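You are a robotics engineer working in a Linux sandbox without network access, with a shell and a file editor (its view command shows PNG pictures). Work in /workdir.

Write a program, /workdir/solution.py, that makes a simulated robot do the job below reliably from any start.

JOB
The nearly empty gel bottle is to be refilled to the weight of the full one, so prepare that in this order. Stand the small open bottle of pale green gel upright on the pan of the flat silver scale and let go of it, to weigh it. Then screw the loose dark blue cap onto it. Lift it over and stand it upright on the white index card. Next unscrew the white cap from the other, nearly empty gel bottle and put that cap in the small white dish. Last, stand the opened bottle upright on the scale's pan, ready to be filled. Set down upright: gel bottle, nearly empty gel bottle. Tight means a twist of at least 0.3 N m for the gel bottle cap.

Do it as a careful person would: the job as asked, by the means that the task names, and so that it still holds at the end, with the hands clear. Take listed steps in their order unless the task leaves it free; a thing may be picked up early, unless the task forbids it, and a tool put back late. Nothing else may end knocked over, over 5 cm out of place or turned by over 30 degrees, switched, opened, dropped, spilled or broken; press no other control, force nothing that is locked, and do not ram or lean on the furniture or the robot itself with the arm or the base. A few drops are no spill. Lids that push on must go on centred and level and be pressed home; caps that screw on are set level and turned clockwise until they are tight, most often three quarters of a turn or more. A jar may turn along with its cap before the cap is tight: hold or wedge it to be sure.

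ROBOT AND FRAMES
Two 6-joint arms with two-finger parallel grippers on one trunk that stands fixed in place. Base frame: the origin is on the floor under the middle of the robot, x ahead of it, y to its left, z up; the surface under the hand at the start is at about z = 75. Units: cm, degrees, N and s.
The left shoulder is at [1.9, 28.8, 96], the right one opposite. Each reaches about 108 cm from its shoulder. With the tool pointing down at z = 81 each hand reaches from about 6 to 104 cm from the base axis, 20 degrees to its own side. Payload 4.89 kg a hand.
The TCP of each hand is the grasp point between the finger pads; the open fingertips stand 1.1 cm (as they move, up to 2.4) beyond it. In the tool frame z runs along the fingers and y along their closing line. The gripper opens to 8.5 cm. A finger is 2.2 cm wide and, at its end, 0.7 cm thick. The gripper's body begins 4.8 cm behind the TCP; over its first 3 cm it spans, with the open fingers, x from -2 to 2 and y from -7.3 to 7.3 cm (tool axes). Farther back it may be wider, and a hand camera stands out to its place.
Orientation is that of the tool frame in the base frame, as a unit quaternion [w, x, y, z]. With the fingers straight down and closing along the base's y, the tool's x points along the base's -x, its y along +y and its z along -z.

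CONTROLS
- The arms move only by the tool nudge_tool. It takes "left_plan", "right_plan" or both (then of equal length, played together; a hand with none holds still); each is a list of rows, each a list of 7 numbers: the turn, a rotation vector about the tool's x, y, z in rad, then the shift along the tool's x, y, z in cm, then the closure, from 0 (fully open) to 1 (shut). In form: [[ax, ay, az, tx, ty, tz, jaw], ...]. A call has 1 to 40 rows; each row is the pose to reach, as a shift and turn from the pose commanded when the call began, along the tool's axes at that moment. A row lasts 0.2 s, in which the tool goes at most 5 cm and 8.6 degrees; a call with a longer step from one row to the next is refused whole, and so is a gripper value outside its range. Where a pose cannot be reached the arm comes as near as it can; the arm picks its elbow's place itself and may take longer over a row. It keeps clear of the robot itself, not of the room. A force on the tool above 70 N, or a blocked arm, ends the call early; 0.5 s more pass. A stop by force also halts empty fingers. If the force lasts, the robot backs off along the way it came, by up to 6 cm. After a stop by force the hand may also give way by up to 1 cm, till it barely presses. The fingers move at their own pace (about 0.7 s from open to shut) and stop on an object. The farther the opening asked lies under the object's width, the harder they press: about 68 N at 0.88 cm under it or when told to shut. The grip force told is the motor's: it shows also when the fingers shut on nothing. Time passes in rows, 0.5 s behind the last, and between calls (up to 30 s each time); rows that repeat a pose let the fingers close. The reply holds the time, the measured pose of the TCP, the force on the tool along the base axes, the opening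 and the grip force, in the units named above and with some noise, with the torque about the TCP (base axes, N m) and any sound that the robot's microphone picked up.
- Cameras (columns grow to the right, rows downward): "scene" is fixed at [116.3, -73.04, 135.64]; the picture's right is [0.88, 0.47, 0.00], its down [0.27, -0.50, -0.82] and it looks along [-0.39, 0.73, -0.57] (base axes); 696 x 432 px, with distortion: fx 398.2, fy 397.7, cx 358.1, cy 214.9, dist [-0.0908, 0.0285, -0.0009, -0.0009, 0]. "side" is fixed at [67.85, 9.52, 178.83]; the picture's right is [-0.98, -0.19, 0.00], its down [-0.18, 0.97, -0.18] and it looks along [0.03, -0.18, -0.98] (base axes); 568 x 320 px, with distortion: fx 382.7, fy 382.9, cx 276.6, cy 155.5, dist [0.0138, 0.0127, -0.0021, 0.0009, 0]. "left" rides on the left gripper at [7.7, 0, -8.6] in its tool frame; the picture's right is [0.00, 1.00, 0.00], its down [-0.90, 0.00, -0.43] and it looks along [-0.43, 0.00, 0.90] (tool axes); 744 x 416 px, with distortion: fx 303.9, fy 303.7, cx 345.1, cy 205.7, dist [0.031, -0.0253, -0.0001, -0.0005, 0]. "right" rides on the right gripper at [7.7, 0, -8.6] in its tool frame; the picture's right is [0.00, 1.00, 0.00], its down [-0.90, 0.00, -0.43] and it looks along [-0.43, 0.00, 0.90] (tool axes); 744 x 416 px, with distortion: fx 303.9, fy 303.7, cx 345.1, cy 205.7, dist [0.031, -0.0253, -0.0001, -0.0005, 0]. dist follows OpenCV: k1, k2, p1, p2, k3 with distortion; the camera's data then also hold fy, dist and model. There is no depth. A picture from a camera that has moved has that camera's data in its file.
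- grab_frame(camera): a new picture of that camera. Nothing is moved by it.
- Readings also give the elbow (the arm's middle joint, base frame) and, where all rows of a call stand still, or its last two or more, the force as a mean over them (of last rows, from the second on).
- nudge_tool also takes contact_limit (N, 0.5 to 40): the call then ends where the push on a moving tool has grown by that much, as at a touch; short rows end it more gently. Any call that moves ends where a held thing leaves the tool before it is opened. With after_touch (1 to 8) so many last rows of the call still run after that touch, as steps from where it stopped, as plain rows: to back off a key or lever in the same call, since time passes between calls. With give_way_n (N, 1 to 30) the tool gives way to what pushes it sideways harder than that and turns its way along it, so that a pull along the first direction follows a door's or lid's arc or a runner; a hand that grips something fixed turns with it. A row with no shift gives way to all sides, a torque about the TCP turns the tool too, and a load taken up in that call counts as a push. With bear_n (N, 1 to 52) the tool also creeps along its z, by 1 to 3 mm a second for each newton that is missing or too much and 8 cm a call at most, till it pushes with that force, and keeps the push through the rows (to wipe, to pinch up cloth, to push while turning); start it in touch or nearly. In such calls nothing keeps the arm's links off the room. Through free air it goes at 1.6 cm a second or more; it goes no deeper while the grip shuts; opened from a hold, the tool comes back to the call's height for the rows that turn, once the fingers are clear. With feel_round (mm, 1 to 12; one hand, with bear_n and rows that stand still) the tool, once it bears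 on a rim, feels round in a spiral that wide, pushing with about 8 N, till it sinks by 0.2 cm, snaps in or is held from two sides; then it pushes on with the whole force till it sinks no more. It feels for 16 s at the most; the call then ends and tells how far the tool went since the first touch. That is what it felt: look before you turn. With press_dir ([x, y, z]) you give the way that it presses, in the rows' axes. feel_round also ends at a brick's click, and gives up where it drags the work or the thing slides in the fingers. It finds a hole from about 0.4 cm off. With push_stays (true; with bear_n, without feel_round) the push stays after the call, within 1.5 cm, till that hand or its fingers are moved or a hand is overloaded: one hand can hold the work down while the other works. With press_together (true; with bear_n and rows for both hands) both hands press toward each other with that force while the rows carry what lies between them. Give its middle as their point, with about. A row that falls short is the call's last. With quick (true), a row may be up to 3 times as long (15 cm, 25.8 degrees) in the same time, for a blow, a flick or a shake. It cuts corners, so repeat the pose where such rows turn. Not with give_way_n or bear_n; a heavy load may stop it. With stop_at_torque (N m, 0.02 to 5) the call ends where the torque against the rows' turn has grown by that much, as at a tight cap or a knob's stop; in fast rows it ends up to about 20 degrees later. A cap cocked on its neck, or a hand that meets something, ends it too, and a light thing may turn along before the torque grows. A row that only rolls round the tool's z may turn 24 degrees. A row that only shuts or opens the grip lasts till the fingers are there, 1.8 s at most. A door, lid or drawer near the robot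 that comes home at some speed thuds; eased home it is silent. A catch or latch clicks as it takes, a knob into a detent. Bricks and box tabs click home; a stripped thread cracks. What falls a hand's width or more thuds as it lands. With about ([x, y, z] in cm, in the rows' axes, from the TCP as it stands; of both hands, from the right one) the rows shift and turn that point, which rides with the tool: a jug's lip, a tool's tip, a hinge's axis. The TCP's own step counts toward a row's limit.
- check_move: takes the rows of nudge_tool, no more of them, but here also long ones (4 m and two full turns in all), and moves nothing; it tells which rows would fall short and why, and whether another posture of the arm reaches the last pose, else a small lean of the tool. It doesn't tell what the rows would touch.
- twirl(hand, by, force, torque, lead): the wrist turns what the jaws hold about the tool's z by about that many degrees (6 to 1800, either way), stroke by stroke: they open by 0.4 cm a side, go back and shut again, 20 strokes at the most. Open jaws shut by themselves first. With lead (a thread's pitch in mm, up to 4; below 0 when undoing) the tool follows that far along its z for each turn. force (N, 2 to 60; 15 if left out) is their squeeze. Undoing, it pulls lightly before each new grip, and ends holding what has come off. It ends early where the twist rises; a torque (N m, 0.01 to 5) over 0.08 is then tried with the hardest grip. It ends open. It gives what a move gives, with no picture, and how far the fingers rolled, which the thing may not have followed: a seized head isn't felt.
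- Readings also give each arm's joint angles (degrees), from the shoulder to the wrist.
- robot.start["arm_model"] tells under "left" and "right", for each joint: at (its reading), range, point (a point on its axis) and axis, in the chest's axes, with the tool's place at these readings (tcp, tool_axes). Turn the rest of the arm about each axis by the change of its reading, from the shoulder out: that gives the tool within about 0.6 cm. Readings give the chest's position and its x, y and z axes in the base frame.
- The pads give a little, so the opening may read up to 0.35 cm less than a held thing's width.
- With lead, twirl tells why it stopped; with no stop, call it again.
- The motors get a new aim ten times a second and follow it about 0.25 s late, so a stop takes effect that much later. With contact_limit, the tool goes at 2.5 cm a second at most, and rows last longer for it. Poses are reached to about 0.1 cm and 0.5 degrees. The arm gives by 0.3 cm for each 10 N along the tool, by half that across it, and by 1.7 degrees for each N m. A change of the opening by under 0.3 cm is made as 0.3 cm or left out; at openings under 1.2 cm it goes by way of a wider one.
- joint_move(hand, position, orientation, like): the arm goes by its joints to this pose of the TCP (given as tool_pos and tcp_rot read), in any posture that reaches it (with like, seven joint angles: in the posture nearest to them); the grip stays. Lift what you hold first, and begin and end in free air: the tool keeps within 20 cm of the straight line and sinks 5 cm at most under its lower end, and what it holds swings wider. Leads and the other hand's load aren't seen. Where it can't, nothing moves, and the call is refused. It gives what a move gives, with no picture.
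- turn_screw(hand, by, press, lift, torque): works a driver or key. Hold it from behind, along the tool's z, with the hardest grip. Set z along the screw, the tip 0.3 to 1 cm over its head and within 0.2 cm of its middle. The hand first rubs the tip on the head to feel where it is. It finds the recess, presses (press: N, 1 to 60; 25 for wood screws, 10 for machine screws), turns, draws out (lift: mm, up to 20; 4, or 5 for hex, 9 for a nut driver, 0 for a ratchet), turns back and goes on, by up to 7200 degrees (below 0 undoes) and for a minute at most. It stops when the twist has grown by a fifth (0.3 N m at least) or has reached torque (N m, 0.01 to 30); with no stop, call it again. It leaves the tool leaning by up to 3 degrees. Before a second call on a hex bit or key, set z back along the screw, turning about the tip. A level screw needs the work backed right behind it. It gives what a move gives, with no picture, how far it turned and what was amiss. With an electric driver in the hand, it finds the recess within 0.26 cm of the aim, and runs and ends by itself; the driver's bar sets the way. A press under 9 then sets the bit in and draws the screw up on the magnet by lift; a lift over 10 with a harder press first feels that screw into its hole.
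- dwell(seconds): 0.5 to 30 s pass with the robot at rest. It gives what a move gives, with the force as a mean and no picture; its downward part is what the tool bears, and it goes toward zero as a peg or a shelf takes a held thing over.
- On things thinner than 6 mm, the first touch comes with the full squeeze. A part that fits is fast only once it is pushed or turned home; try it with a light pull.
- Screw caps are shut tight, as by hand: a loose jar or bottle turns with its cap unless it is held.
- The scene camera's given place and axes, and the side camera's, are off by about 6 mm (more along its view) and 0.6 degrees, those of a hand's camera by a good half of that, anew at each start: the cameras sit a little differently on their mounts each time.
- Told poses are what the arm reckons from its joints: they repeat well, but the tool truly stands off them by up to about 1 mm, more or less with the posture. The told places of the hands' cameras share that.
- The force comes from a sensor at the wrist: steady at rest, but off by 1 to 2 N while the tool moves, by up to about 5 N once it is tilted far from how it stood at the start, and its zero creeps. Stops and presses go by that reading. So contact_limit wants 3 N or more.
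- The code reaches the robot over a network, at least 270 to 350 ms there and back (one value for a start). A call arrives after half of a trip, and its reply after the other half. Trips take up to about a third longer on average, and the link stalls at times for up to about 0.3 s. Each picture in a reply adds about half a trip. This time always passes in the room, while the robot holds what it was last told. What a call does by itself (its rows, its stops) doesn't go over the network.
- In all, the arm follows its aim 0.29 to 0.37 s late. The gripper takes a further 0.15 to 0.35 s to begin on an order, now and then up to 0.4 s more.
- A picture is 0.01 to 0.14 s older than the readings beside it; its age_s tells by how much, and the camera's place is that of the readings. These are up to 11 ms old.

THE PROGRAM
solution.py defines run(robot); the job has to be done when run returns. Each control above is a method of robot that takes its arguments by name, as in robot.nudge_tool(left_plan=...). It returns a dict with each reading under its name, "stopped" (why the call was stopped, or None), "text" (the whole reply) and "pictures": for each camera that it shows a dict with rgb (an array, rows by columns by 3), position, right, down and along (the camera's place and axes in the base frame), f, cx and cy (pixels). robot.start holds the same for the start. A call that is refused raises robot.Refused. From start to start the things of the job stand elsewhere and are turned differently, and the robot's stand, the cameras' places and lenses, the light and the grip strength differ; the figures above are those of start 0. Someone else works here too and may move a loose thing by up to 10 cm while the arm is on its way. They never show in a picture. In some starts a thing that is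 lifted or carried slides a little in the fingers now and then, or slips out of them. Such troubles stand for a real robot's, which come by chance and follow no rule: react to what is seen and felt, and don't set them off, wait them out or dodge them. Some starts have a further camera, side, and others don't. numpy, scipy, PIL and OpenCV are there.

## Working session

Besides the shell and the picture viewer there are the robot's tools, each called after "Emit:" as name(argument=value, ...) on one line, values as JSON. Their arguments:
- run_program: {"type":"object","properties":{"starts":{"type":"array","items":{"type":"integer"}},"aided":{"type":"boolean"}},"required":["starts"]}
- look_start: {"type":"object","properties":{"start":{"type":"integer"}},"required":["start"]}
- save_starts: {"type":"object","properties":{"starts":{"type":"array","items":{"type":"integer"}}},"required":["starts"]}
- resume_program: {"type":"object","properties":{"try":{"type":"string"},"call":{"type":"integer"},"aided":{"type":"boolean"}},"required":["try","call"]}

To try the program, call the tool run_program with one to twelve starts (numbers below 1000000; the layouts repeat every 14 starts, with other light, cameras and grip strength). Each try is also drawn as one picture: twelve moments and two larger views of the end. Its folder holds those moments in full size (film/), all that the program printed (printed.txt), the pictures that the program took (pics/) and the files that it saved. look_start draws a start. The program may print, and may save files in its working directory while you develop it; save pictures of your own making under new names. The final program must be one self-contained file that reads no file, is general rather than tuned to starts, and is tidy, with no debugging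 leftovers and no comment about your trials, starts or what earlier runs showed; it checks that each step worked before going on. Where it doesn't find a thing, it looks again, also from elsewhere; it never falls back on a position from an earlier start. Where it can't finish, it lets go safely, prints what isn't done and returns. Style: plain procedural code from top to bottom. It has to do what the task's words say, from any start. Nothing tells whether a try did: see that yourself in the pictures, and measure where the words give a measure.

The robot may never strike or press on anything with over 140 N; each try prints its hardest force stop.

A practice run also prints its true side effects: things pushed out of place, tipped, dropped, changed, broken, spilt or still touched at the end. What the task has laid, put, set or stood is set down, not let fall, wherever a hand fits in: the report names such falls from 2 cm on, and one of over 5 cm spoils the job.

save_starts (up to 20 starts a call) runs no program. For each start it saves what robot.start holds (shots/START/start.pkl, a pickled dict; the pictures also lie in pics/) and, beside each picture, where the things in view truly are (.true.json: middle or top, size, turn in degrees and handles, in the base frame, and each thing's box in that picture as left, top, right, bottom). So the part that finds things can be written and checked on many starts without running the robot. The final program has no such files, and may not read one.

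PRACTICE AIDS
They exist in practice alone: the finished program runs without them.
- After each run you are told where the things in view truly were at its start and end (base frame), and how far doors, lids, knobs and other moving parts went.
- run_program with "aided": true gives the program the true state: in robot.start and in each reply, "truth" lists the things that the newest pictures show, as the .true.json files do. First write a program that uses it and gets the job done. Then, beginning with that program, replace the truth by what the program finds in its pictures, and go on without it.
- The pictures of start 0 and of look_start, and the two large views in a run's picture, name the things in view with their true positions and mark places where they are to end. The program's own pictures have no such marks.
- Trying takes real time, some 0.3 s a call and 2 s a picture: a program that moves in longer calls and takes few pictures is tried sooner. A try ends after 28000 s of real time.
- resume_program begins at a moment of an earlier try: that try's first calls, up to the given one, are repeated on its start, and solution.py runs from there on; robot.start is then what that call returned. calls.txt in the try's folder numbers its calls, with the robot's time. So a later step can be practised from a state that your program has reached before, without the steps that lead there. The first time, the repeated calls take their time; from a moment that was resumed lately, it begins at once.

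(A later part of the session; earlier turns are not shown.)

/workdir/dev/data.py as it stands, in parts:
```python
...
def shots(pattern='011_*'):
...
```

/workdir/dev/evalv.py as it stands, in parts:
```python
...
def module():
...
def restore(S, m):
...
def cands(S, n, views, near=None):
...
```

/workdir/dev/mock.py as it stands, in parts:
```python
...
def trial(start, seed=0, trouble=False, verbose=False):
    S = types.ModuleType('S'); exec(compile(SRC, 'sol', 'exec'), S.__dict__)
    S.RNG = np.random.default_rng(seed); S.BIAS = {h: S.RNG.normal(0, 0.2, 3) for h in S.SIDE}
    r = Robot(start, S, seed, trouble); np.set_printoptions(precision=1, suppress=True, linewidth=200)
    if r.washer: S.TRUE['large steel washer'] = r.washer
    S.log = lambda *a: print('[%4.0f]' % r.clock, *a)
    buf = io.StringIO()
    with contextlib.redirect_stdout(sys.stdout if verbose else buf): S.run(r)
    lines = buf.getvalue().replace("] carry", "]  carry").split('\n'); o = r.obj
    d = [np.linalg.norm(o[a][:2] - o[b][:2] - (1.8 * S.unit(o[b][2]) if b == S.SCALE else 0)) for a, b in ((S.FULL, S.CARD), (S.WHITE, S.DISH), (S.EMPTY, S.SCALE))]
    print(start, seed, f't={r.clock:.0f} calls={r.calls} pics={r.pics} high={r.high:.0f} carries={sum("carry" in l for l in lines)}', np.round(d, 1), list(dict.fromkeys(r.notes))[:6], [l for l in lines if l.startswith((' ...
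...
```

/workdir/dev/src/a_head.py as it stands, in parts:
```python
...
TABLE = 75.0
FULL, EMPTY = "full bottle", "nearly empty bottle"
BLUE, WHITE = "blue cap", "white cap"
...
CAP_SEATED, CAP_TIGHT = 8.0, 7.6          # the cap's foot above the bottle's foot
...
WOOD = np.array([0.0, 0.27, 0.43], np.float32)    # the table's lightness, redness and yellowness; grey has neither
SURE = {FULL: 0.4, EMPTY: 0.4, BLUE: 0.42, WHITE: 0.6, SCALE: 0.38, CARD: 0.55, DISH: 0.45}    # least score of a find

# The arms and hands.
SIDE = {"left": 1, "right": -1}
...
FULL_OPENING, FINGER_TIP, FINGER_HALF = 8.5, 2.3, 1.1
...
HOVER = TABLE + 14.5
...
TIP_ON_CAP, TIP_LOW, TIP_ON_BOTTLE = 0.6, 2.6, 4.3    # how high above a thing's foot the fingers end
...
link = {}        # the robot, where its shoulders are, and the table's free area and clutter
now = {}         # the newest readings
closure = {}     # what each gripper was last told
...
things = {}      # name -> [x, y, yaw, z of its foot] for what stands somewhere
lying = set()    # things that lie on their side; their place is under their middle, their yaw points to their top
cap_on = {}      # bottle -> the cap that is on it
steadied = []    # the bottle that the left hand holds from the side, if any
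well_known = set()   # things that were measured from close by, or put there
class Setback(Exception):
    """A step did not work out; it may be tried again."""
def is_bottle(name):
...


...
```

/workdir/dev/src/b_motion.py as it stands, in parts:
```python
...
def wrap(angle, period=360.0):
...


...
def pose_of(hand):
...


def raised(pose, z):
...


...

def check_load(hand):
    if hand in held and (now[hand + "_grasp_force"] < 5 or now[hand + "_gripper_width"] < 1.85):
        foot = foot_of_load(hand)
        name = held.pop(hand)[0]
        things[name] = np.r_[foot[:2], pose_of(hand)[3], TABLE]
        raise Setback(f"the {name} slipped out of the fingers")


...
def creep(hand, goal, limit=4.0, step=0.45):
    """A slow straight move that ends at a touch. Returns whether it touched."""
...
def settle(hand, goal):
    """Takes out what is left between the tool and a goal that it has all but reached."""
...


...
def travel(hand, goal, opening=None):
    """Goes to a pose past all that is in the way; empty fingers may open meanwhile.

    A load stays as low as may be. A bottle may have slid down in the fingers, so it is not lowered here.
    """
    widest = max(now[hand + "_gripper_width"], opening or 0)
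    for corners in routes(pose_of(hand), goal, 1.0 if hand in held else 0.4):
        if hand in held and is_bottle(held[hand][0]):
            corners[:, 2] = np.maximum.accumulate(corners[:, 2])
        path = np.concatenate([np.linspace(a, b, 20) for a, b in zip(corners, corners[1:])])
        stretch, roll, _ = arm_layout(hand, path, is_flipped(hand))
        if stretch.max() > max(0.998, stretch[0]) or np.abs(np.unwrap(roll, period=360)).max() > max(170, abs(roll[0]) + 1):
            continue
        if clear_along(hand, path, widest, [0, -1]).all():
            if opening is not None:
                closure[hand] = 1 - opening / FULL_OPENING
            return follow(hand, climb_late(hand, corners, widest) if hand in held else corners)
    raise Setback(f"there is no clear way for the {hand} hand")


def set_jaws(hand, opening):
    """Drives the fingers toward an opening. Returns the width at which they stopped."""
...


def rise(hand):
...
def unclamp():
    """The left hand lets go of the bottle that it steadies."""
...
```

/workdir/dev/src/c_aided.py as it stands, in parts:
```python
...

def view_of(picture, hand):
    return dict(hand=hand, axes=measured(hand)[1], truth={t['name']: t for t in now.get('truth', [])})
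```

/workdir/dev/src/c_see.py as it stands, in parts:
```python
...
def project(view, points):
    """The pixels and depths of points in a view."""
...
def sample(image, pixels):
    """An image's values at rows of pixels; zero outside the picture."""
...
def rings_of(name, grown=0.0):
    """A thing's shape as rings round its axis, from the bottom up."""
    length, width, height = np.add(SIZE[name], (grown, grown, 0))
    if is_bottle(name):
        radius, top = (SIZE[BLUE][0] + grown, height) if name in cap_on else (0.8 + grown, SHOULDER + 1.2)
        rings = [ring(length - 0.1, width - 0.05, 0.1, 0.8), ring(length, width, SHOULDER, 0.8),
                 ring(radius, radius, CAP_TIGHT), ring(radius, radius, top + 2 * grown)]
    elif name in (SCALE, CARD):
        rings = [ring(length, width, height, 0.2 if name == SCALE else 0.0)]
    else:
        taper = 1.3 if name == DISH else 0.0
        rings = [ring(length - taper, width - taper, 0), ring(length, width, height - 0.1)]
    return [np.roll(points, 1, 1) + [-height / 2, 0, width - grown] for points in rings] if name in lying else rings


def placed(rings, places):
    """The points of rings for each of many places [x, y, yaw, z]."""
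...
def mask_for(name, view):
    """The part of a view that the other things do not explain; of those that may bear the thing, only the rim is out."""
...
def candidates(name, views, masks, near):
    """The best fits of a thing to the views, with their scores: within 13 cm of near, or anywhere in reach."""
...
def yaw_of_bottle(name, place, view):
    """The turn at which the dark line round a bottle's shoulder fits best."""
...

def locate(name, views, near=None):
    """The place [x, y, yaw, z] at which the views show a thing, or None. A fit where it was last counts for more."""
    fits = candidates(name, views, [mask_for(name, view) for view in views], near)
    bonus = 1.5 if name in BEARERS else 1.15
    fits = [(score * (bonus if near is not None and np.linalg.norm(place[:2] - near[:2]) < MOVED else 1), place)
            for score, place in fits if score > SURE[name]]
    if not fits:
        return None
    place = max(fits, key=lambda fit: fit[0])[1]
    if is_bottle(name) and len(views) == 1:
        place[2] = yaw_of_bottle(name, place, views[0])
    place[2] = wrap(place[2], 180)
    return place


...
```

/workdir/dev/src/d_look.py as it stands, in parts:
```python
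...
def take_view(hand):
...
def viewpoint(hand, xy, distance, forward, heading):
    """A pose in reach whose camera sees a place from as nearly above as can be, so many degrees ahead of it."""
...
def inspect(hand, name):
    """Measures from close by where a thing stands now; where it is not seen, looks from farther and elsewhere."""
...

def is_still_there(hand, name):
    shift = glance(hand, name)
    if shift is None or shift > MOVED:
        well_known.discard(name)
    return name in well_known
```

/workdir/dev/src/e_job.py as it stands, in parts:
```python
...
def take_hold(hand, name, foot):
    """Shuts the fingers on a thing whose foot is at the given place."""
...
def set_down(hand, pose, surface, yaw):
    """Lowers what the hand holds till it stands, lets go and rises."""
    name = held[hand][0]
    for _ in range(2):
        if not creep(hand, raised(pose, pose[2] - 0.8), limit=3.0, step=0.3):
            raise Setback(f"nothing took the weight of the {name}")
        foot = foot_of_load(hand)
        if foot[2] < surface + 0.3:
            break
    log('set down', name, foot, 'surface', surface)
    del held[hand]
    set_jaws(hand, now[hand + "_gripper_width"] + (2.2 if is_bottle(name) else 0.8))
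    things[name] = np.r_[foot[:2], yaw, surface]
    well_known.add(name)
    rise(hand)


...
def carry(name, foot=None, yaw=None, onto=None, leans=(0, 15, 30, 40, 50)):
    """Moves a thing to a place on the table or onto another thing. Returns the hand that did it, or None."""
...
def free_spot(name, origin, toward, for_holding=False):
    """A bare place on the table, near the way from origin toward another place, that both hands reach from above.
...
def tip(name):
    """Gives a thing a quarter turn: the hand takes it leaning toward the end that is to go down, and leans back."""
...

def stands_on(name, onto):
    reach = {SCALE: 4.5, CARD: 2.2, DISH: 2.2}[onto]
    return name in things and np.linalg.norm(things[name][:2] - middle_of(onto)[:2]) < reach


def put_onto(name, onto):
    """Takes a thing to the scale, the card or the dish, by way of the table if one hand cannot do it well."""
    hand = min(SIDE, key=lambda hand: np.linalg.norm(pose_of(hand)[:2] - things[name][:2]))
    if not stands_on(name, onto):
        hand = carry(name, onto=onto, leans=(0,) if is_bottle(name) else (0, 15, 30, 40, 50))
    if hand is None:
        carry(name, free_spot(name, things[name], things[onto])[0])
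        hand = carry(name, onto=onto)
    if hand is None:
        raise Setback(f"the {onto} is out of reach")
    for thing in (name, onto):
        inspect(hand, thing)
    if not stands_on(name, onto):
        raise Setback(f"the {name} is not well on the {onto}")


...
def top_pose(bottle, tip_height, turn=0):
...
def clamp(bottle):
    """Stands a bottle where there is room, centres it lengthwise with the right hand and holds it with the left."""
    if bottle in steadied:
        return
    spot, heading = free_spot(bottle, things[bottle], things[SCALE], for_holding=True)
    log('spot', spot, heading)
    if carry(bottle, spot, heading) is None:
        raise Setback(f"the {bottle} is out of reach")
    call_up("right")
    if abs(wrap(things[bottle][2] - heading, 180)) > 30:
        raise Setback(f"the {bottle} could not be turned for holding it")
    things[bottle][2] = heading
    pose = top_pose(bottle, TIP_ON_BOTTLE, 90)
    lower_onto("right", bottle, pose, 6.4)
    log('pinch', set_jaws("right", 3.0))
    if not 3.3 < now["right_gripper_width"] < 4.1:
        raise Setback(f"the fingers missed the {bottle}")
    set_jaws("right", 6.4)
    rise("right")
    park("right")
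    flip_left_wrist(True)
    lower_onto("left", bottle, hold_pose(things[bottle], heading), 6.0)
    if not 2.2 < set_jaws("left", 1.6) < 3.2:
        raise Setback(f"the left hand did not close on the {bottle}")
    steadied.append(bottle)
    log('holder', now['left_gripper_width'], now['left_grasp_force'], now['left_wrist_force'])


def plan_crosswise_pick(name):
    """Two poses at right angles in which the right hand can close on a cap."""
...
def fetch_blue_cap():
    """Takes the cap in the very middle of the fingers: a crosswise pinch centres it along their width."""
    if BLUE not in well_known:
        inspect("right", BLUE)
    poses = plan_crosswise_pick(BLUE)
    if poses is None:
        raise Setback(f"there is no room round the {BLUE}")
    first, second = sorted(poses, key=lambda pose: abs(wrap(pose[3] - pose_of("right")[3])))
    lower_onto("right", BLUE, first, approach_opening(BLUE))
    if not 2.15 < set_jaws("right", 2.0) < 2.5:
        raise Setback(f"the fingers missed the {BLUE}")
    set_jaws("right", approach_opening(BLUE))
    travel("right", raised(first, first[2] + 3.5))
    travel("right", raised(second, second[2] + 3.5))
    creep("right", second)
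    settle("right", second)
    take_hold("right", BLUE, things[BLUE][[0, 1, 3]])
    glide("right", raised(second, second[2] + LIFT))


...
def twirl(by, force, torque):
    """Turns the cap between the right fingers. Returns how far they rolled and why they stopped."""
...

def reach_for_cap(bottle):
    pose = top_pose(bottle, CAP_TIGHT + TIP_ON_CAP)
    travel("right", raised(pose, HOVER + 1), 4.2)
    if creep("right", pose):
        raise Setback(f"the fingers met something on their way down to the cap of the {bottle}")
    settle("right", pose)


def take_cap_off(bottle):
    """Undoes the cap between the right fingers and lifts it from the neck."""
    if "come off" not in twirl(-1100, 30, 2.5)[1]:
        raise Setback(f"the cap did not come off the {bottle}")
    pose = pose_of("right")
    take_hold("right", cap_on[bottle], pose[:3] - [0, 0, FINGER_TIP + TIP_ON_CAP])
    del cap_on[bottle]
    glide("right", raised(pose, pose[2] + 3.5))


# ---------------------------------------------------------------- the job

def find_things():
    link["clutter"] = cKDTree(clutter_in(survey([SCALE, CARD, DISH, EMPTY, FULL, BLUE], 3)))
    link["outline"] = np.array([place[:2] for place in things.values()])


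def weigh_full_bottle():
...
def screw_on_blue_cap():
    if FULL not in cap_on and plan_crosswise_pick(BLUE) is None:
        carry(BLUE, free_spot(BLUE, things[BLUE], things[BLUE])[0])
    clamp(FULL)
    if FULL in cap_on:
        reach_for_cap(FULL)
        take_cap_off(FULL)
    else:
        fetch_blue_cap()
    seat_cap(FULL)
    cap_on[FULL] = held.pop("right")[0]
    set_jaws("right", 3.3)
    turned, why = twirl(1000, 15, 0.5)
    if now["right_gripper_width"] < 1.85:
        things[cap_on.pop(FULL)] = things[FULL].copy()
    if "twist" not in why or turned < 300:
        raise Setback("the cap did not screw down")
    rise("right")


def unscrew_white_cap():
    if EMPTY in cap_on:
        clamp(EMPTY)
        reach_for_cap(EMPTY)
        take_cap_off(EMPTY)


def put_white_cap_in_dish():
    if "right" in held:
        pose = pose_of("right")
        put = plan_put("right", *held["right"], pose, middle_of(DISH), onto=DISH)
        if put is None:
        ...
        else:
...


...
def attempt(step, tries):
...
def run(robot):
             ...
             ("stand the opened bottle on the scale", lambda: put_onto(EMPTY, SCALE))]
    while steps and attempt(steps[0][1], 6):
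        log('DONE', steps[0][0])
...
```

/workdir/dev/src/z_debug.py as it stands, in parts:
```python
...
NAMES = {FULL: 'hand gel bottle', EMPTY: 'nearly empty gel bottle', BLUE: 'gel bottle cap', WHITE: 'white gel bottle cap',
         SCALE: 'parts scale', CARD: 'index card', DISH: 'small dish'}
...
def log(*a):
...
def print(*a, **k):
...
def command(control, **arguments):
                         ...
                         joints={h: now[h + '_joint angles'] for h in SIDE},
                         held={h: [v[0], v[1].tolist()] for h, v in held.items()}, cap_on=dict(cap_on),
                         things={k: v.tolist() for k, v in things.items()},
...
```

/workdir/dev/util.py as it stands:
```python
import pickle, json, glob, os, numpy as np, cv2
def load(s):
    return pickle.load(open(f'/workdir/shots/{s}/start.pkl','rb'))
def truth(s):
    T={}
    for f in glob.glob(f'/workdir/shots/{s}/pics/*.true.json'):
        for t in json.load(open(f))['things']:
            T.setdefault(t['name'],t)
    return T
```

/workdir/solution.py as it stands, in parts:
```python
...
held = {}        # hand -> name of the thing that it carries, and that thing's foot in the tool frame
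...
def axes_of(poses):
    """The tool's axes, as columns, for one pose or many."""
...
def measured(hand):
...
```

View /workdir/dev/m.png

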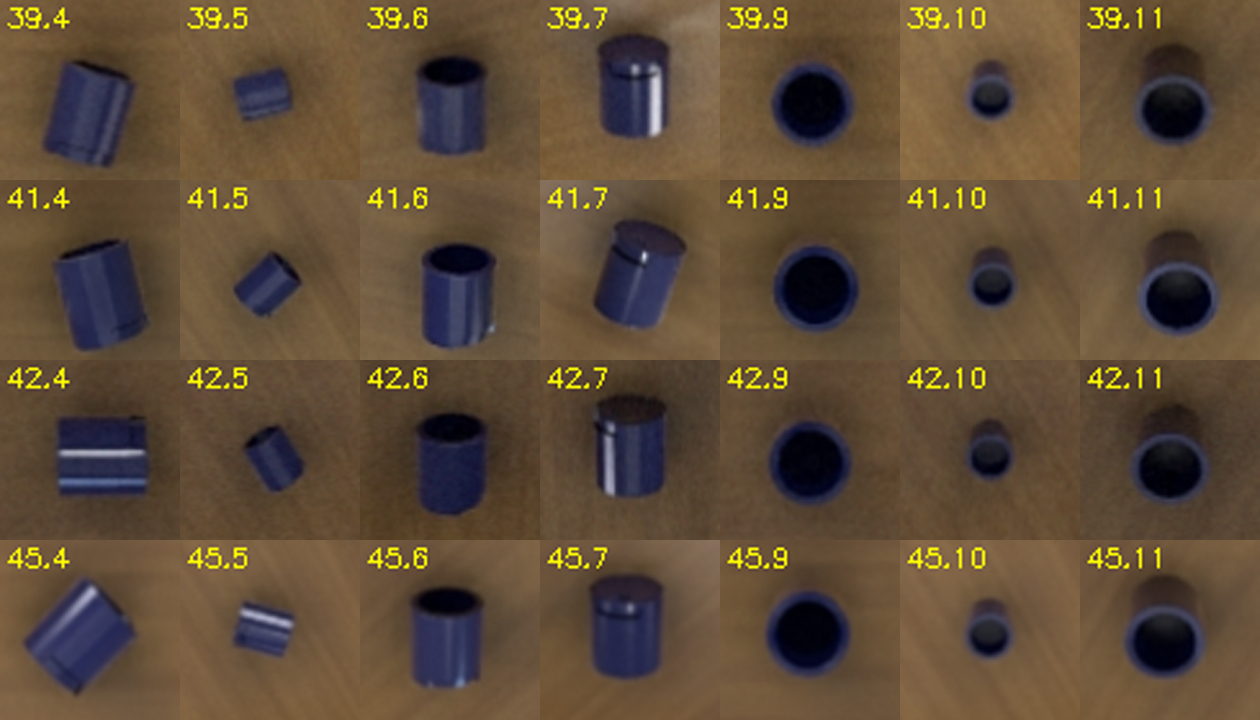

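View /workdir/dev/m1.png

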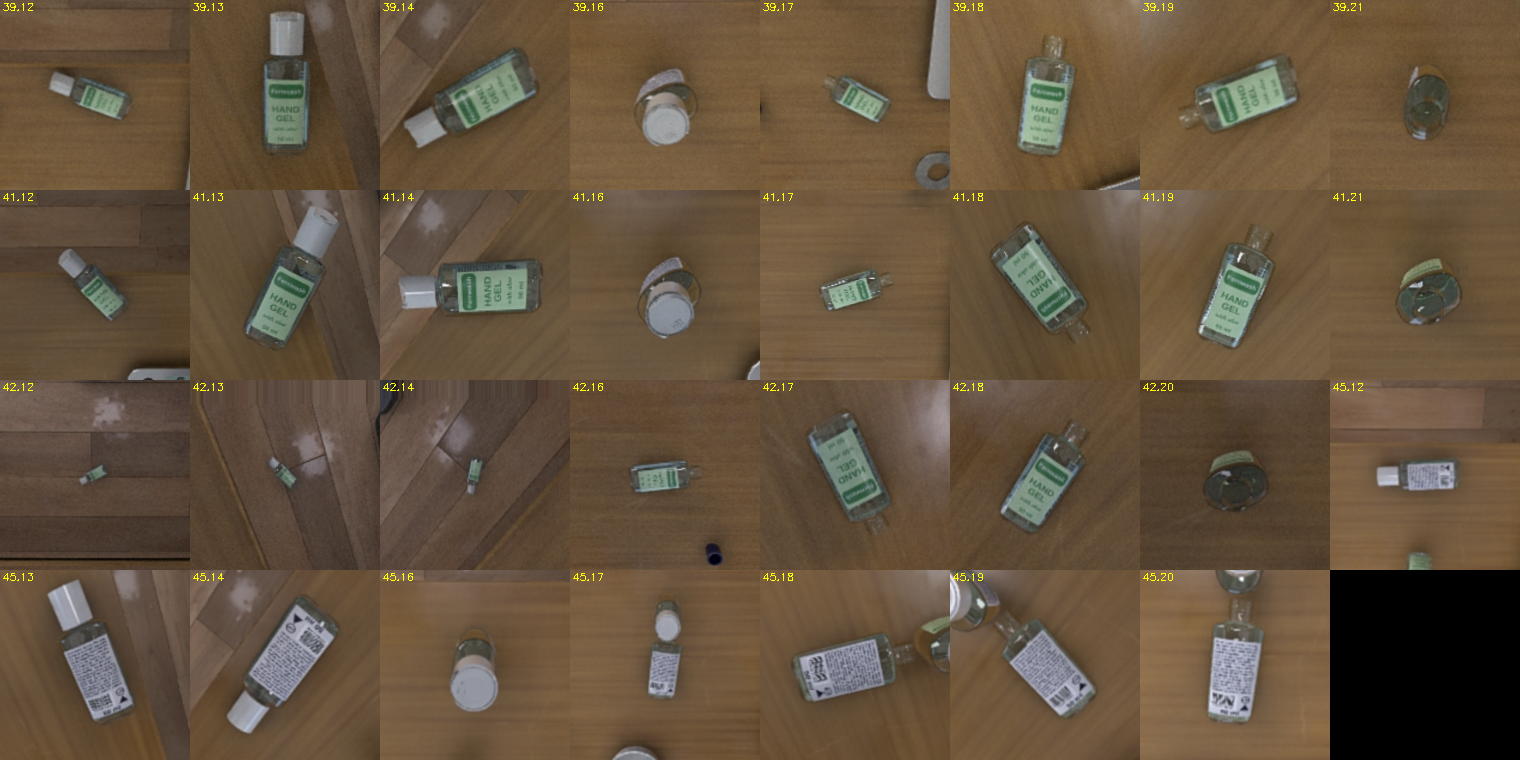

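```bash
cd /workdir && cat > dev/evall.py <<'E'
import sys; sys.path.insert(0,'/workdir/dev')
ARG=sys.argv[1:]; sys.argv=sys.argv[:1]
from evalv import *
def both(S,n,view,near):
    out=[]
    for lies in (0,1):
        (S.lying.add if lies else S.lying.discard)(n); t0=time.time()
        out.append(cands(S,n,[view],near)[0]+(time.time()-t0,))
    S.lying.discard(n); return out
def lyingset():
    S=module(); rng=np.random.default_rng(0)
    for m in shots('017_*'):
        if 'subject' not in m: continue
        n,lies,place,tilt=m['subject']
        if m['truth'][NAMES[n]]['centre'][2]<70: continue
        view=restore(S,m); S.lying.clear(); S.things.pop(n,None)
        a,b=both(S,n,view,np.array(place)+np.r_[rng.normal(0,2,2),rng.uniform(0,360),0])
        f=b if lies else a
        print(m['run'][-2:],m['k'],n[:6],'tilt',tilt,'stand %.2f lie %.2f'%(a[0],b[0]),np.round(f[1][:2]-place[:2],1),round(S.wrap(f[1][2]-place[2])) if lies else '','%.1fs'%b[2])
def one(run):
    S=module(); out=[]
    for m in shots(run)[3:]:
        if 'inspect' not in m['stack']: continue
        view=restore(S,m)
        for n,_,near,_ in m.get('asked',[]):
            if near is None or n in S.BEARERS: continue
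            a,b=both(S,n,view,np.array(near)); out.append((n,run,m['k'],a[0],b[0]))
    return out
if __name__=='__main__':
    cv2.setNumThreads(1)
    if ARG[0]=='lying': lyingset()
    else:
        from multiprocessing import Pool
        runs=sorted({m['run'] for m in shots(ARG[0])})
        with Pool(2) as p: res=sum(p.map(one,runs,chunksize=1),[])
        for n in sorted({r[0] for r in res}):
            rs=sorted([r for r in res if r[0]==n],key=lambda r:-r[4]/r[3])
            print(n,len(rs),[(r[1][-2:]+'.%d'%r[2],round(r[3],2),round(r[4],2)) for r in rs[:6]])
E
export OMP_NUM_THREADS=1 OPENBLAS_NUM_THREADS=1; python3 dev/evall.py lying; timeout 400 python3 dev/evall.py "016_*" | sed 's/np.float64//g'
```

```text
39 4 blue c tilt 90 stand 0.97 lie 0.90 [ 0.8 -0.1] 0 0.6s
39 5 blue c tilt 90 stand 0.63 lie 0.83 [0.4 0. ] -1 0.5s
39 6 blue c tilt 90 stand 0.93 lie 0.89 [ 0.6 -0.1] 1 0.4s
39 7 blue c tilt 90 stand 0.81 lie 0.83 [-0.  -0.1] -179 0.6s
39 9 blue c tilt 180 stand 0.86 lie 0.45 [0.4 0.1]  0.6s
39 10 blue c tilt 180 stand 0.49 lie 0.35 [0.  0.1]  0.6s
39 11 blue c tilt 180 stand 0.47 lie 0.35 [ 0.2 -0.2]  0.5s
39 12 nearly tilt 90 stand 0.57 lie 0.99 [ 0.3 -0. ] -1 4.9s
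39 13 nearly tilt 90 stand 0.67 lie 0.97 [0.  0.4] 0 5.1s
39 14 nearly tilt 90 stand 0.64 lie 0.78 [ 0.3 -0.3] 0 5.1s
39 16 nearly tilt 0 stand 0.86 lie 0.36 [ 0.4 -0. ]  4.9s
39 17 full b tilt 90 stand 0.77 lie 0.93 [0.3 0.1] 0 3.8s
39 18 full b tilt 90 stand 0.98 lie 0.92 [0.1 0.3] 3 4.2s
39 19 full b tilt 90 stand 0.96 lie 0.89 [ 0.4 -0.1] 0 3.8s
39 21 full b tilt 0 stand 0.87 lie 0.43 [0.4 0.1]  3.8s
41 4 blue c tilt 90 stand 0.97 lie 0.97 [0.9 0.3] -1 0.6s
41 5 blue c tilt 90 stand 0.74 lie 0.88 [0.5 0.6] 178 0.7s
41 6 blue c tilt 90 stand 1.00 lie 0.99 [0.8 0.4] 179 0.7s
41 7 blue c tilt 90 stand 0.81 lie 0.98 [-0.2 -0.4] 177 0.6s
41 9 blue c tilt 180 stand 0.91 lie 0.51 [0.6 0.1]  0.6s
41 10 blue c tilt 180 stand 0.52 lie 0.37 [0.1 0.5]  0.7s
41 11 blue c tilt 180 stand 0.52 lie 0.43 [ 0.5 -0.3]  0.5s
41 12 nearly tilt 90 stand 0.56 lie 0.96 [0.4 0.2] -1 5.5s
41 13 nearly tilt 90 stand 0.69 lie 0.91 [-0.   0.4] 1 5.2s
41 14 nearly tilt 90 stand 0.57 lie 0.87 [ 0.4 -0.1] 1 6.1s
41 16 nearly tilt 0 stand 0.89 lie 0.34 [0.  0.1]  6.1s
41 17 full b tilt 90 stand 0.71 lie 0.94 [0.5 0.1] 4 4.1s
41 18 full b tilt 90 stand 0.93 lie 0.94 [0.  0.5] 2 4.2s
41 19 full b tilt 90 stand 0.97 lie 0.93 [ 0.4 -0.3] 0 3.9s
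41 21 full b tilt 0 stand 0.96 lie 0.43 [0.2 0.1]  4.1s
42 4 blue c tilt 90 stand 0.57 lie 0.79 [0.2 0.4] -2 0.5s
42 5 blue c tilt 90 stand 0.85 lie 0.86 [0.  0.5] 0 0.6s
42 6 blue c tilt 90 stand 0.99 lie 0.95 [-0.   0.5] 178 0.6s
42 7 blue c tilt 90 stand 0.69 lie 0.61 [0.  0.1] 1 0.6s
42 9 blue c tilt 180 stand 0.86 lie 0.44 [ 0.4 -0. ]  0.7s
42 10 blue c tilt 180 stand 0.55 lie 0.36 [0.1 0. ]  0.6s
42 11 blue c tilt 180 stand 0.49 lie 0.38 [ 0.1 -0.2]  0.7s
42 16 full b tilt 90 stand 0.68 lie 0.92 [0.2 0. ] 2 4.0s
42 17 full b tilt 90 stand 0.94 lie 0.94 [0.  0.4] 0 4.1s
42 18 full b tilt 90 stand 0.97 lie 0.91 [ 0.3 -0.1] -1 4.0s
42 20 full b tilt 0 stand 0.96 lie 0.43 [0.4 0. ]  4.2s
45 4 blue c tilt 90 stand 0.84 lie 0.90 [ 0.2 -0.1] 177 0.5s
45 5 blue c tilt 90 stand 0.49 lie 0.72 [ 0.2 -0.1] 180 0.5s
45 6 blue c tilt 90 stand 0.97 lie 0.88 [ 0.1 -0.3] 177 0.5s
45 7 blue c tilt 90 stand 0.99 lie 0.99 [0.1 0. ] -1 0.6s
45 9 blue c tilt 180 stand 0.97 lie 0.47 [ 0.1 -0.1]  0.6s
45 10 blue c tilt 180 stand 0.51 lie 0.36 [-0.  0.]  0.6s
45 11 blue c tilt 180 stand 0.54 lie 0.41 [-0.1 -0.1]  0.6s
45 12 nearly tilt 90 stand 0.54 lie 0.98 [ 0.  -0.3] 0 5.0s
45 13 nearly tilt 90 stand 0.78 lie 0.98 [0.1 0.2] 1 5.0s
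45 14 nearly tilt 90 stand 0.74 lie 0.87 [-0.1 -0.2] 1 5.6s
45 16 nearly tilt 0 stand 0.91 lie 0.32 [ 0. -0.]  5.4s
45 17 full b tilt 90 stand 0.80 lie 1.00 [-0.  -0.2] -1 4.1s
45 18 full b tilt 90 stand 0.80 lie 0.92 [0.2 0.3] -1 3.6s
45 19 full b tilt 90 stand 0.77 lie 0.93 [ 0.  -0.1] 0 3.9s
45 20 full b tilt 90 stand 0.74 lie 0.92 [ 0.  -0.2] 1 3.5s
blue cap 12 [('41.12', (1.0), (0.55)), ('47.13', (0.77), (0.42)), ('50.12', (1.0), (0.54)), ('46.12', (0.86), (0.45)), ('44.12', (0.89), (0.46)), ('48.12', (0.86), (0.45))]
full bottle 36 [('47.18', (0.53), (0.55)), ('42.17', (0.66), (0.67)), ('43.17', (0.67), (0.67)), ('49.20', (0.66), (0.64)), ('46.17', (0.68), (0.64)), ('39.17', (0.65), (0.59))]
nearly empty bottle 25 [('48.19', (0.92), (0.44)), ('43.19', (0.93), (0.41)), ('47.20', (0.96), (0.42)), ('49.22', (0.94), (0.41)), ('48.22', (0.87), (0.35)), ('44.30', (0.65), (0.26))]
white cap 12 [('41.26', (1.0), (0.74)), ('43.26', (0.99), (0.73)), ('42.26', (1.0), (0.7)), ('40.24', (0.99), (0.69)), ('50.26', (0.99), (0.69)), ('46.26', (0.99), (0.69))]
```

```bash
cd /workdir && cat > dev/edit.py <<'E'
def sub(f, a, b, n=1):
    p='/workdir/dev/src/'+f; s=open(p).read()
    assert s.count(a)>=1, (f,a)
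    if n==1: assert s.count(a)==1, (f,a,s.count(a))
    open(p,'w').write(s.replace(a,b))
E
python3 - <<'E'
import sys; sys.path.insert(0,'dev')
from edit import sub
sub('a_head.py','''cap_on = {}      # bottle''','''upset = set()    # things that may have fallen over
cap_on = {}      # bottle''')
sub('a_head.py','''    # least score of a find
''','''    # least score of a find
SURE_LYING = {FULL: 0.72, EMPTY: 0.72, BLUE: 0.55, WHITE: 0.55}
''')
sub('b_motion.py','''        things[name] = np.r_[foot[:2], pose_of(hand)[3], TABLE]
        raise''','''        upset.add(name)
        if steadied and np.linalg.norm(foot[:2] - things[steadied[0]][:2]) < 5:
            cap_on[steadied[0]] = name
        else:
            things[name] = np.r_[foot[:2], pose_of(hand)[3], TABLE]
        raise''')
sub('b_motion.py','''def check_load(hand):
''','''def check_load(hand):
    """Notices a load that has left the fingers. A cap lost over the steadied bottle is first sought on its neck."""
''')
sub('c_see.py','''    fits = candidates(name, views, [mask_for(name, view) for view in views], near)
    bonus''','''    masks = [mask_for(name, view) for view in views]
    if name in upset and name not in well_known:
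        judge_posture(name, views, masks, near)
    fits = candidates(name, views, masks, near)
    bonus''')
sub('c_see.py','''    if is_bottle(name) and len(views) == 1:
        place[2] = yaw_of_bottle(name, place, views[0])
    place[2] = wrap(place[2], 180)
    return place
''','''    if is_bottle(name) and name not in lying and len(views) == 1:
        place[2] = yaw_of_bottle(name, place, views[0])
    return place
''')
sub('c_see.py','''def locate(name, views, near=None):''','''def judge_posture(name, views, masks, near):
    """Notes whether a thing lies on its side."""
    lying.discard(name)
    as_standing = max(score for score, _ in candidates(name, views, masks, near))
    lying.add(name)
    as_lying = max(score for score, _ in candidates(name, views, masks, near))
    log('posture', name, round(as_standing, 2), round(as_lying, 2))
    if as_lying < max(SURE_LYING[name], 0.8 * as_standing):
        lying.discard(name)


def locate(name, views, near=None):''')
sub('d_look.py','''def is_still_there(hand, name):''','''def mouth_is_at_top(hand):
    """Whether the blue cap's black mouth is at the end that is noted as its top."""
    pose = viewpoint(hand, things[BLUE], 23, 32 if BLUE in lying else 9, wrap(things[BLUE][2], 180))
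    if pose is None:
        raise Setback(f"there is no way to look into the {BLUE}")
    travel(hand, pose, FULL_OPENING)
    view = take_view(hand)
    place = locate(BLUE, [view], things[BLUE])
    if place is None:
        raise Setback(f"the {BLUE} is not where it was")
    place[2] = things[BLUE][2] + wrap(place[2] - things[BLUE][2], 180)
    ends = placed(rings_of(BLUE, -0.7), place[None]).reshape(2, -1, 3)
    nearer = np.argmin(np.linalg.norm(ends.mean(1) - view["position"], axis=1))
    light = np.median(sample(view["colours"], project(view, ends[nearer][None])[0])[..., 0])
    log('mouth', nearer, light)
    return (light < -1.6) == (nearer == 1)


def is_still_there(hand, name):''')
sub('e_job.py','''    closure[hand] = 1 - opening / FULL_OPENING
    if creep(hand, pose):''','''    closure[hand] = 1 - opening / FULL_OPENING
    upset.add(name)
    if creep(hand, pose):''')
sub('e_job.py','''    well_known.add(name)
    rise(hand)''','''    well_known.add(name)
    upset.discard(name)
    rise(hand)''')
sub('e_job.py','''def stands_on(name, onto):''','''def hand_near(name):
    return min(SIDE, key=lambda hand: np.linalg.norm(link[hand][:2] - things[name][:2]) - 6 * (hand == "right"))


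def stand_up(name):
    """Looks at a thing that may have fallen over, and turns it till it stands upright."""
    for _ in range(6):
        if name not in upset:
            return
        unclamp()
        hand = hand_near(name)
        well_known.discard(name)
        inspect(hand, name)
        inverted = name == BLUE and mouth_is_at_top(hand)
        if not (inverted or name in lying):
            upset.discard(name)
            return
        things[name][2] += 180 * inverted
        if not tip(name):
            carry(name, free_spot(name, things[name], things[name])[0], things[name][2] + 60)
        upset.add(name)
    raise Setback(f"the {name} could not be stood up")


def stands_on(name, onto):''')
sub('e_job.py','''    hand = min(SIDE, key=lambda hand: np.linalg.norm(pose_of(hand)[:2] - things[name][:2]))
''','''    if is_bottle(name):
        stand_up(name)
    hand = min(SIDE, key=lambda hand: np.linalg.norm(pose_of(hand)[:2] - things[name][:2]))
''')
sub('e_job.py','''        return
    spot, heading = free_spot''','''        return
    stand_up(bottle)
    spot, heading = free_spot''')
sub('e_job.py','''    steadied.append(bottle)
''','''    steadied.append(bottle)
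    upset.discard(bottle)
''')
sub('e_job.py','''    if BLUE not in well_known:
        inspect("right", BLUE)
    poses''','''    poses''')
sub('e_job.py','''def reach_for_cap(bottle):
    pose = top_pose(bottle, CAP_TIGHT + TIP_ON_CAP)
    travel("right", raised(pose, HOVER + 1), 4.2)
    if creep("right", pose):
        raise Setback(f"the fingers met something on their way down to the cap of the {bottle}")
    settle("right", pose)


def take_cap_off(bottle):
    """Undoes the cap between the right fingers and lifts it from the neck."""
    if "come off" not in twirl(-1100, 30, 2.5)[1]:
        raise Setback(f"the cap did not come off the {bottle}")
    pose = pose_of("right")
    take_hold("right", cap_on[bottle], pose[:3]''','''def take_cap_off(bottle):
    """Undoes a bottle's cap and lifts it from the neck."""
    clamp(bottle)
    cap, pose = cap_on[bottle], top_pose(bottle, CAP_TIGHT + TIP_ON_CAP)
    travel("right", raised(pose, HOVER + 1), 4.2)
    if creep("right", pose):
        raise Setback(f"the fingers met something on their way down to the {cap}")
    settle("right", pose)
    if set_jaws("right", 2.0) < 2.15:
        things[cap_on.pop(bottle)] = things[bottle].copy()
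        upset.add(cap)
        raise Setback(f"the {cap} has fallen off")
    set_jaws("right", 3.3)
    if "come off" not in twirl(-1100, 30, 2.5)[1]:
        raise Setback(f"the {cap} did not come off")
    pose = pose_of("right")
    take_hold("right", cap, pose[:3]''')
sub('e_job.py','''    if FULL not in cap_on and plan_crosswise_pick(BLUE) is None:
        carry(BLUE, free_spot(BLUE, things[BLUE], things[BLUE])[0])
    clamp(FULL)
    if FULL in cap_on:
        reach_for_cap(FULL)
        take_cap_off(FULL)
    else:
        fetch_blue_cap()
''','''    if FULL in cap_on:
        take_cap_off(FULL)
    else:
        stand_up(BLUE)
        if plan_crosswise_pick(BLUE) is None:
            carry(BLUE, free_spot(BLUE, things[BLUE], things[BLUE])[0])
        if BLUE not in well_known:
            inspect("right", BLUE)
        clamp(FULL)
        fetch_blue_cap()
''')
sub('e_job.py','''    if now["right_gripper_width"] < 1.85:
        things[cap_on.pop(FULL)] = things[FULL].copy()
''','')
sub('e_job.py','''        clamp(EMPTY)
        reach_for_cap(EMPTY)
''','')
sub('e_job.py','''def put_white_cap_in_dish():
''','''def put_white_cap_in_dish():
    unscrew_white_cap()
''')
sub('e_job.py','attempt(steps[0][1], 6)','attempt(steps[0][1], 8)')
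E
cat > dev/t1.py <<'E'
import sys; sys.path.insert(0,'/workdir/dev')
from evalv import *
S=module(); B=S.BLUE
for m in shots('017_*')+[m for m in shots('016_*') if 'inspect' in m['stack'] and any(a[0]==B for a in m.get('asked',[]))]:
    if 'subject' in m and m['subject'][0]!=B or 'subject' not in m and m['run'][:3]=='017': continue
    lies=m['subject'][1] if 'subject' in m else 0
    view=restore(S,m); S.lying.clear()
    if lies: S.lying.add(B)
    near=np.array(m['subject'][2] if 'subject' in m else m['things'][B]); place=S.locate(B,[view],near)
    place[2]=near[2]+S.wrap(place[2]-near[2],180)
    ends=S.placed(S.rings_of(B,-0.7),place[None]).reshape(2,-1,3); k=np.argmin(np.linalg.norm(ends.mean(1)-view['position'],axis=1))
    c=np.median(S.sample(view['colours'],S.project(view,ends[k][None])[0])[0],0)
    ax=ends[1].mean(0)-ends[0].mean(0); d=view['position']-ends[k].mean(0)
    print(m['run'][-2:],m['k'],m['truth'][NAMES[B]]['tilt'],'end',k,'facing %.2f'%abs(ax@d/np.linalg.norm(ax)/np.linalg.norm(d)),np.round(c,2))
E
export OMP_NUM_THREADS=1 OPENBLAS_NUM_THREADS=1; python3 dev/t1.py
```

```text
39 4 90 end 0 facing 0.12 [-1.01  0.28  0.1 ]
39 5 90 end 0 facing 0.05 [-0.47  0.19  0.05]
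39 6 90 end 0 facing 0.44 [-2.47  0.07 -0.82]
39 7 90 end 1 facing 0.42 [-0.96  0.24 -0.35]
39 9 180 end 1 facing 0.98 [-2.55 -0.05 -0.86]
39 10 180 end 1 facing 0.94 [-1.04  0.01 -0.19]
39 11 180 end 1 facing 0.91 [-2.12  0.02 -0.55]
41 4 90 end 0 facing 0.13 [-1.33  0.19 -0.36]
41 5 90 end 0 facing 0.21 [-1.08  0.14 -0.37]
41 6 90 end 0 facing 0.45 [-2.35 -0.04 -1.11]
41 7 90 end 1 facing 0.41 [-0.84  0.22 -0.28]
41 9 180 end 1 facing 0.98 [-2.4  -0.12 -0.87]
41 10 180 end 1 facing 0.94 [-1.16  0.01 -0.27]
41 11 180 end 1 facing 0.90 [-2.41 -0.03 -0.89]
42 4 90 end 0 facing 0.05 [-0.33  0.12 -0.07]
42 5 90 end 0 facing 0.25 [-1.08  0.16 -0.27]
42 6 90 end 0 facing 0.44 [-2.21  0.05 -0.82]
42 7 90 end 1 facing 0.42 [-1.13  0.31  0.06]
42 9 180 end 1 facing 0.98 [-2.31 -0.09 -0.89]
42 10 180 end 1 facing 0.94 [-1.    0.01 -0.22]
42 11 180 end 1 facing 0.91 [-2.24  0.02 -0.64]
45 4 90 end 0 facing 0.07 [-0.47  0.21  0.13]
45 5 90 end 1 facing 0.04 [-0.31  0.13 -0.05]
45 6 90 end 0 facing 0.43 [-2.53  0.09 -0.86]
45 7 90 end 1 facing 0.43 [-0.84  0.22 -0.25]
45 9 180 end 1 facing 0.98 [-2.53 -0.1  -0.9 ]
45 10 180 end 1 facing 0.94 [-1.   -0.   -0.19]
45 11 180 end 1 facing 0.91 [-2.45 -0.09 -0.93]
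39 12 0 end 1 facing 0.98 [-1.32 -0.29 -1.06]
40 12 0 end 1 facing 0.98 [-1.34 -0.33 -1.11]
41 12 0 end 1 facing 0.99 [-1.39 -0.33 -1.09]
42 12 0 end 1 facing 0.98 [-1.38 -0.33 -1.12]
43 12 0 end 1 facing 0.98 [-1.3  -0.26 -1.04]
44 12 0 end 1 facing 0.98 [-1.36 -0.32 -1.07]
45 12 0 end 1 facing 0.99 [-1.29 -0.26 -1.02]
46 12 0 end 1 facing 0.98 [-1.28 -0.28 -1.01]
47 13 0 end 1 facing 0.98 [-1.25 -0.24 -0.98]
48 12 0 end 1 facing 0.98 [-1.31 -0.26 -1.05]
49 11 0 end 1 facing 0.98 [-1.23 -0.21 -0.94]
50 12 0 end 1 facing 0.99 [-1.3  -0.29 -1.04]
```

```bash
cd /workdir && python3 - <<'E'
import sys; sys.path.insert(0,'dev')
from edit import sub
sub('d_look.py','light < -1.6','light < -1.8')
sub('z_debug.py',"cap_on=dict(cap_on),","cap_on=dict(cap_on), lying=sorted(lying),")
E
cat > dev/src/x_fault.py <<'E'

# ---------------------------------------------------------------- practice: dropped loads
FRNG = np.random.default_rng()
FAULTS = {BLUE: 7.0, WHITE: 7.0}
if FRNG.random() < 0.5:
    FAULTS[FULL] = 3.0
_play = play
def play(hand, poses, **options):
    name = held[hand][0] if hand in held else None
    if name in FAULTS and not options and len(poses) > 3:
        heights = (poses[:, :3] + axes_of(poses) @ held[hand][1])[:, 2] - TABLE
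        rows = np.nonzero(heights > FAULTS[name])[0]
        if len(rows) and (len(poses) > 8 or FRNG.random() < 0.3) and not (is_bottle(name) and len(poses) < 8):
            k = int(FRNG.choice(rows)); del FAULTS[name]
            poses = np.r_[poses, poses[[-1] * 4]][:min(k + 4, 40)]
            place, axes = measured(hand)
            turns = Rotation.from_matrix(axes.T @ axes_of(poses)).as_rotvec()
            jaw = np.where(np.arange(len(poses)) < k, closure[hand], 1 - (3.4 if not is_bottle(name) else 3.2) / FULL_OPENING)
            log('INJECT drop', name, 'row', k, 'of', len(heights), 'height', heights[k])
            command("nudge_tool", **{hand + "_plan": np.c_[turns, (poses[:, :3] - place) @ axes, jaw].tolist()})
            set_jaws(hand, 1.6)
            check_load(hand)
            log('INJECT: still held'); raise Setback('injected')
    return _play(hand, poses, **options)
E
cat > dev/build.sh <<'E'
#!/bin/bash
cd /workdir; cat dev/src/{a_head,b_motion,c_see,d_look,e_job,z_debug}.py $( [ -n "$1" ] && echo dev/src/$1.py ) > solution.py; python3 -c "import ast;ast.parse(open('/workdir/solution.py').read())"
E
dev/build.sh x_fault; export OMP_NUM_THREADS=1 OPENBLAS_NUM_THREADS=1; sed -i 's/^def view_of(picture, hand):/def view_of(picture, hand):/' dev/src/c_aided.py; cat >> dev/src/c_aided.py <<'E'
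E
sed -i "s/^    S.RNG = np.random.default_rng(seed);/    S.mouth_is_at_top = lambda hand: False; S.RNG = np.random.default_rng(seed);/" dev/mock.py; timeout 550 python3 dev/mock.py all 0 2 2>&1 | tail -30
```

```text
1 1 t=535 calls=173 pics=32 high=19 carries=6 [0.3 0.4 0.1] [] []
0 0 t=524 calls=168 pics=32 high=13 carries=6 [0.2 0.1 0.1] [] []
2 2 t=535 calls=172 pics=32 high=12 carries=6 [0.6 0.6 0.1] [] []
3 3 t=508 calls=163 pics=30 high=17 carries=5 [0.1 0.2 0.7] [] []
5 5 t=526 calls=173 pics=32 high=20 carries=6 [0.4 0.2 0.2] [] []
4 4 t=524 calls=169 pics=32 high=18 carries=6 [0.4 0.3 0.3] [] []
6 6 t=547 calls=179 pics=35 high=18 carries=6 [0.2 0.1 0.4] [] ['Setback: the dish is not where it was.']
7 7 t=575 calls=189 pics=34 high=19 carries=8 [0.2 0.1 0.1] [] []
9 9 t=510 calls=167 pics=32 high=21 carries=6 [0.3 0.2 0.3] [] []
8 8 t=535 calls=172 pics=32 high=14 carries=6 [0.5 0.5 0.3] [] []
11 11 t=503 calls=167 pics=32 high=17 carries=6 [0.2 0.2 0.1] [] []
10 10 t=538 calls=174 pics=32 high=19 carries=6 [0.1 0.1 0.3] [] []
12 12 t=481 calls=158 pics=30 high=11 carries=5 [0.4 0.2 0.3] [] []
13 13 t=535 calls=174 pics=32 high=13 carries=6 [0.3 0.2 0.8] [] []
0 100 t=529 calls=170 pics=32 high=15 carries=6 [0.2 0.3 0.3] ['(moved card)'] []
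1 101 t=535 calls=175 pics=33 high=20 carries=6 [0.1 0.1 0.5] ['(moved nearly empty bottle)'] []
2 102 t=533 calls=174 pics=33 high=14 carries=6 [0.2 0.2 0.5] ['(moved blue cap)'] []
3 103 t=512 calls=169 pics=33 high=14 carries=5 [0.4 0.4 0.5] ['(moved blue cap)'] ['Setback: the blue cap is not where it was.']
4 104 t=523 calls=171 pics=33 high=17 carries=6 [0.  0.1 0. ] ['(moved card)'] []
5 105 t=531 calls=175 pics=33 high=19 carries=6 [0.1 0.3 0.3] ['(moved nearly empty bottle)'] []
6 106 t=646 calls=212 pics=39 high=15 carries=7 [0.1 0.3 0.2] ['(moved blue cap)'] ['Setback: the fingers missed the blue cap.']
7 107 t=587 calls=192 pics=35 high=20 carries=8 [0.3 0.5 0.2] ['(moved full bottle)'] []
8 108 t=543 calls=174 pics=33 high=18 carries=6 [0.3 0.5 0.6] ['(moved full bottle)'] []
9 109 t=618 calls=208 pics=39 high=20 carries=8 [0.2 0.2 0.3] ['(moved blue cap)'] ['Setback: there is no room round the blue cap.']
10 110 t=542 calls=176 pics=33 high=17 carries=6 [0.3 0.2 0.1] ['(moved blue cap)'] []
11 111 t=509 calls=173 pics=35 high=14 carries=6 [0.2 0.2 0.1] ['(moved blue cap)'] ['Setback: the blue cap is not where it was.']
12 112 t=492 calls=161 pics=31 high=13 carries=5 [0.2 0.2 0.4] ['(moved full bottle)'] []
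13 113 t=559 calls=186 pics=36 high=13 carries=7 [0.5 0.6 0.4] ['(moved nearly empty bottle)', 'hit left nearly empty bottle'] ['Setback: the fingers did not close on the nearly empty bottle.']
```

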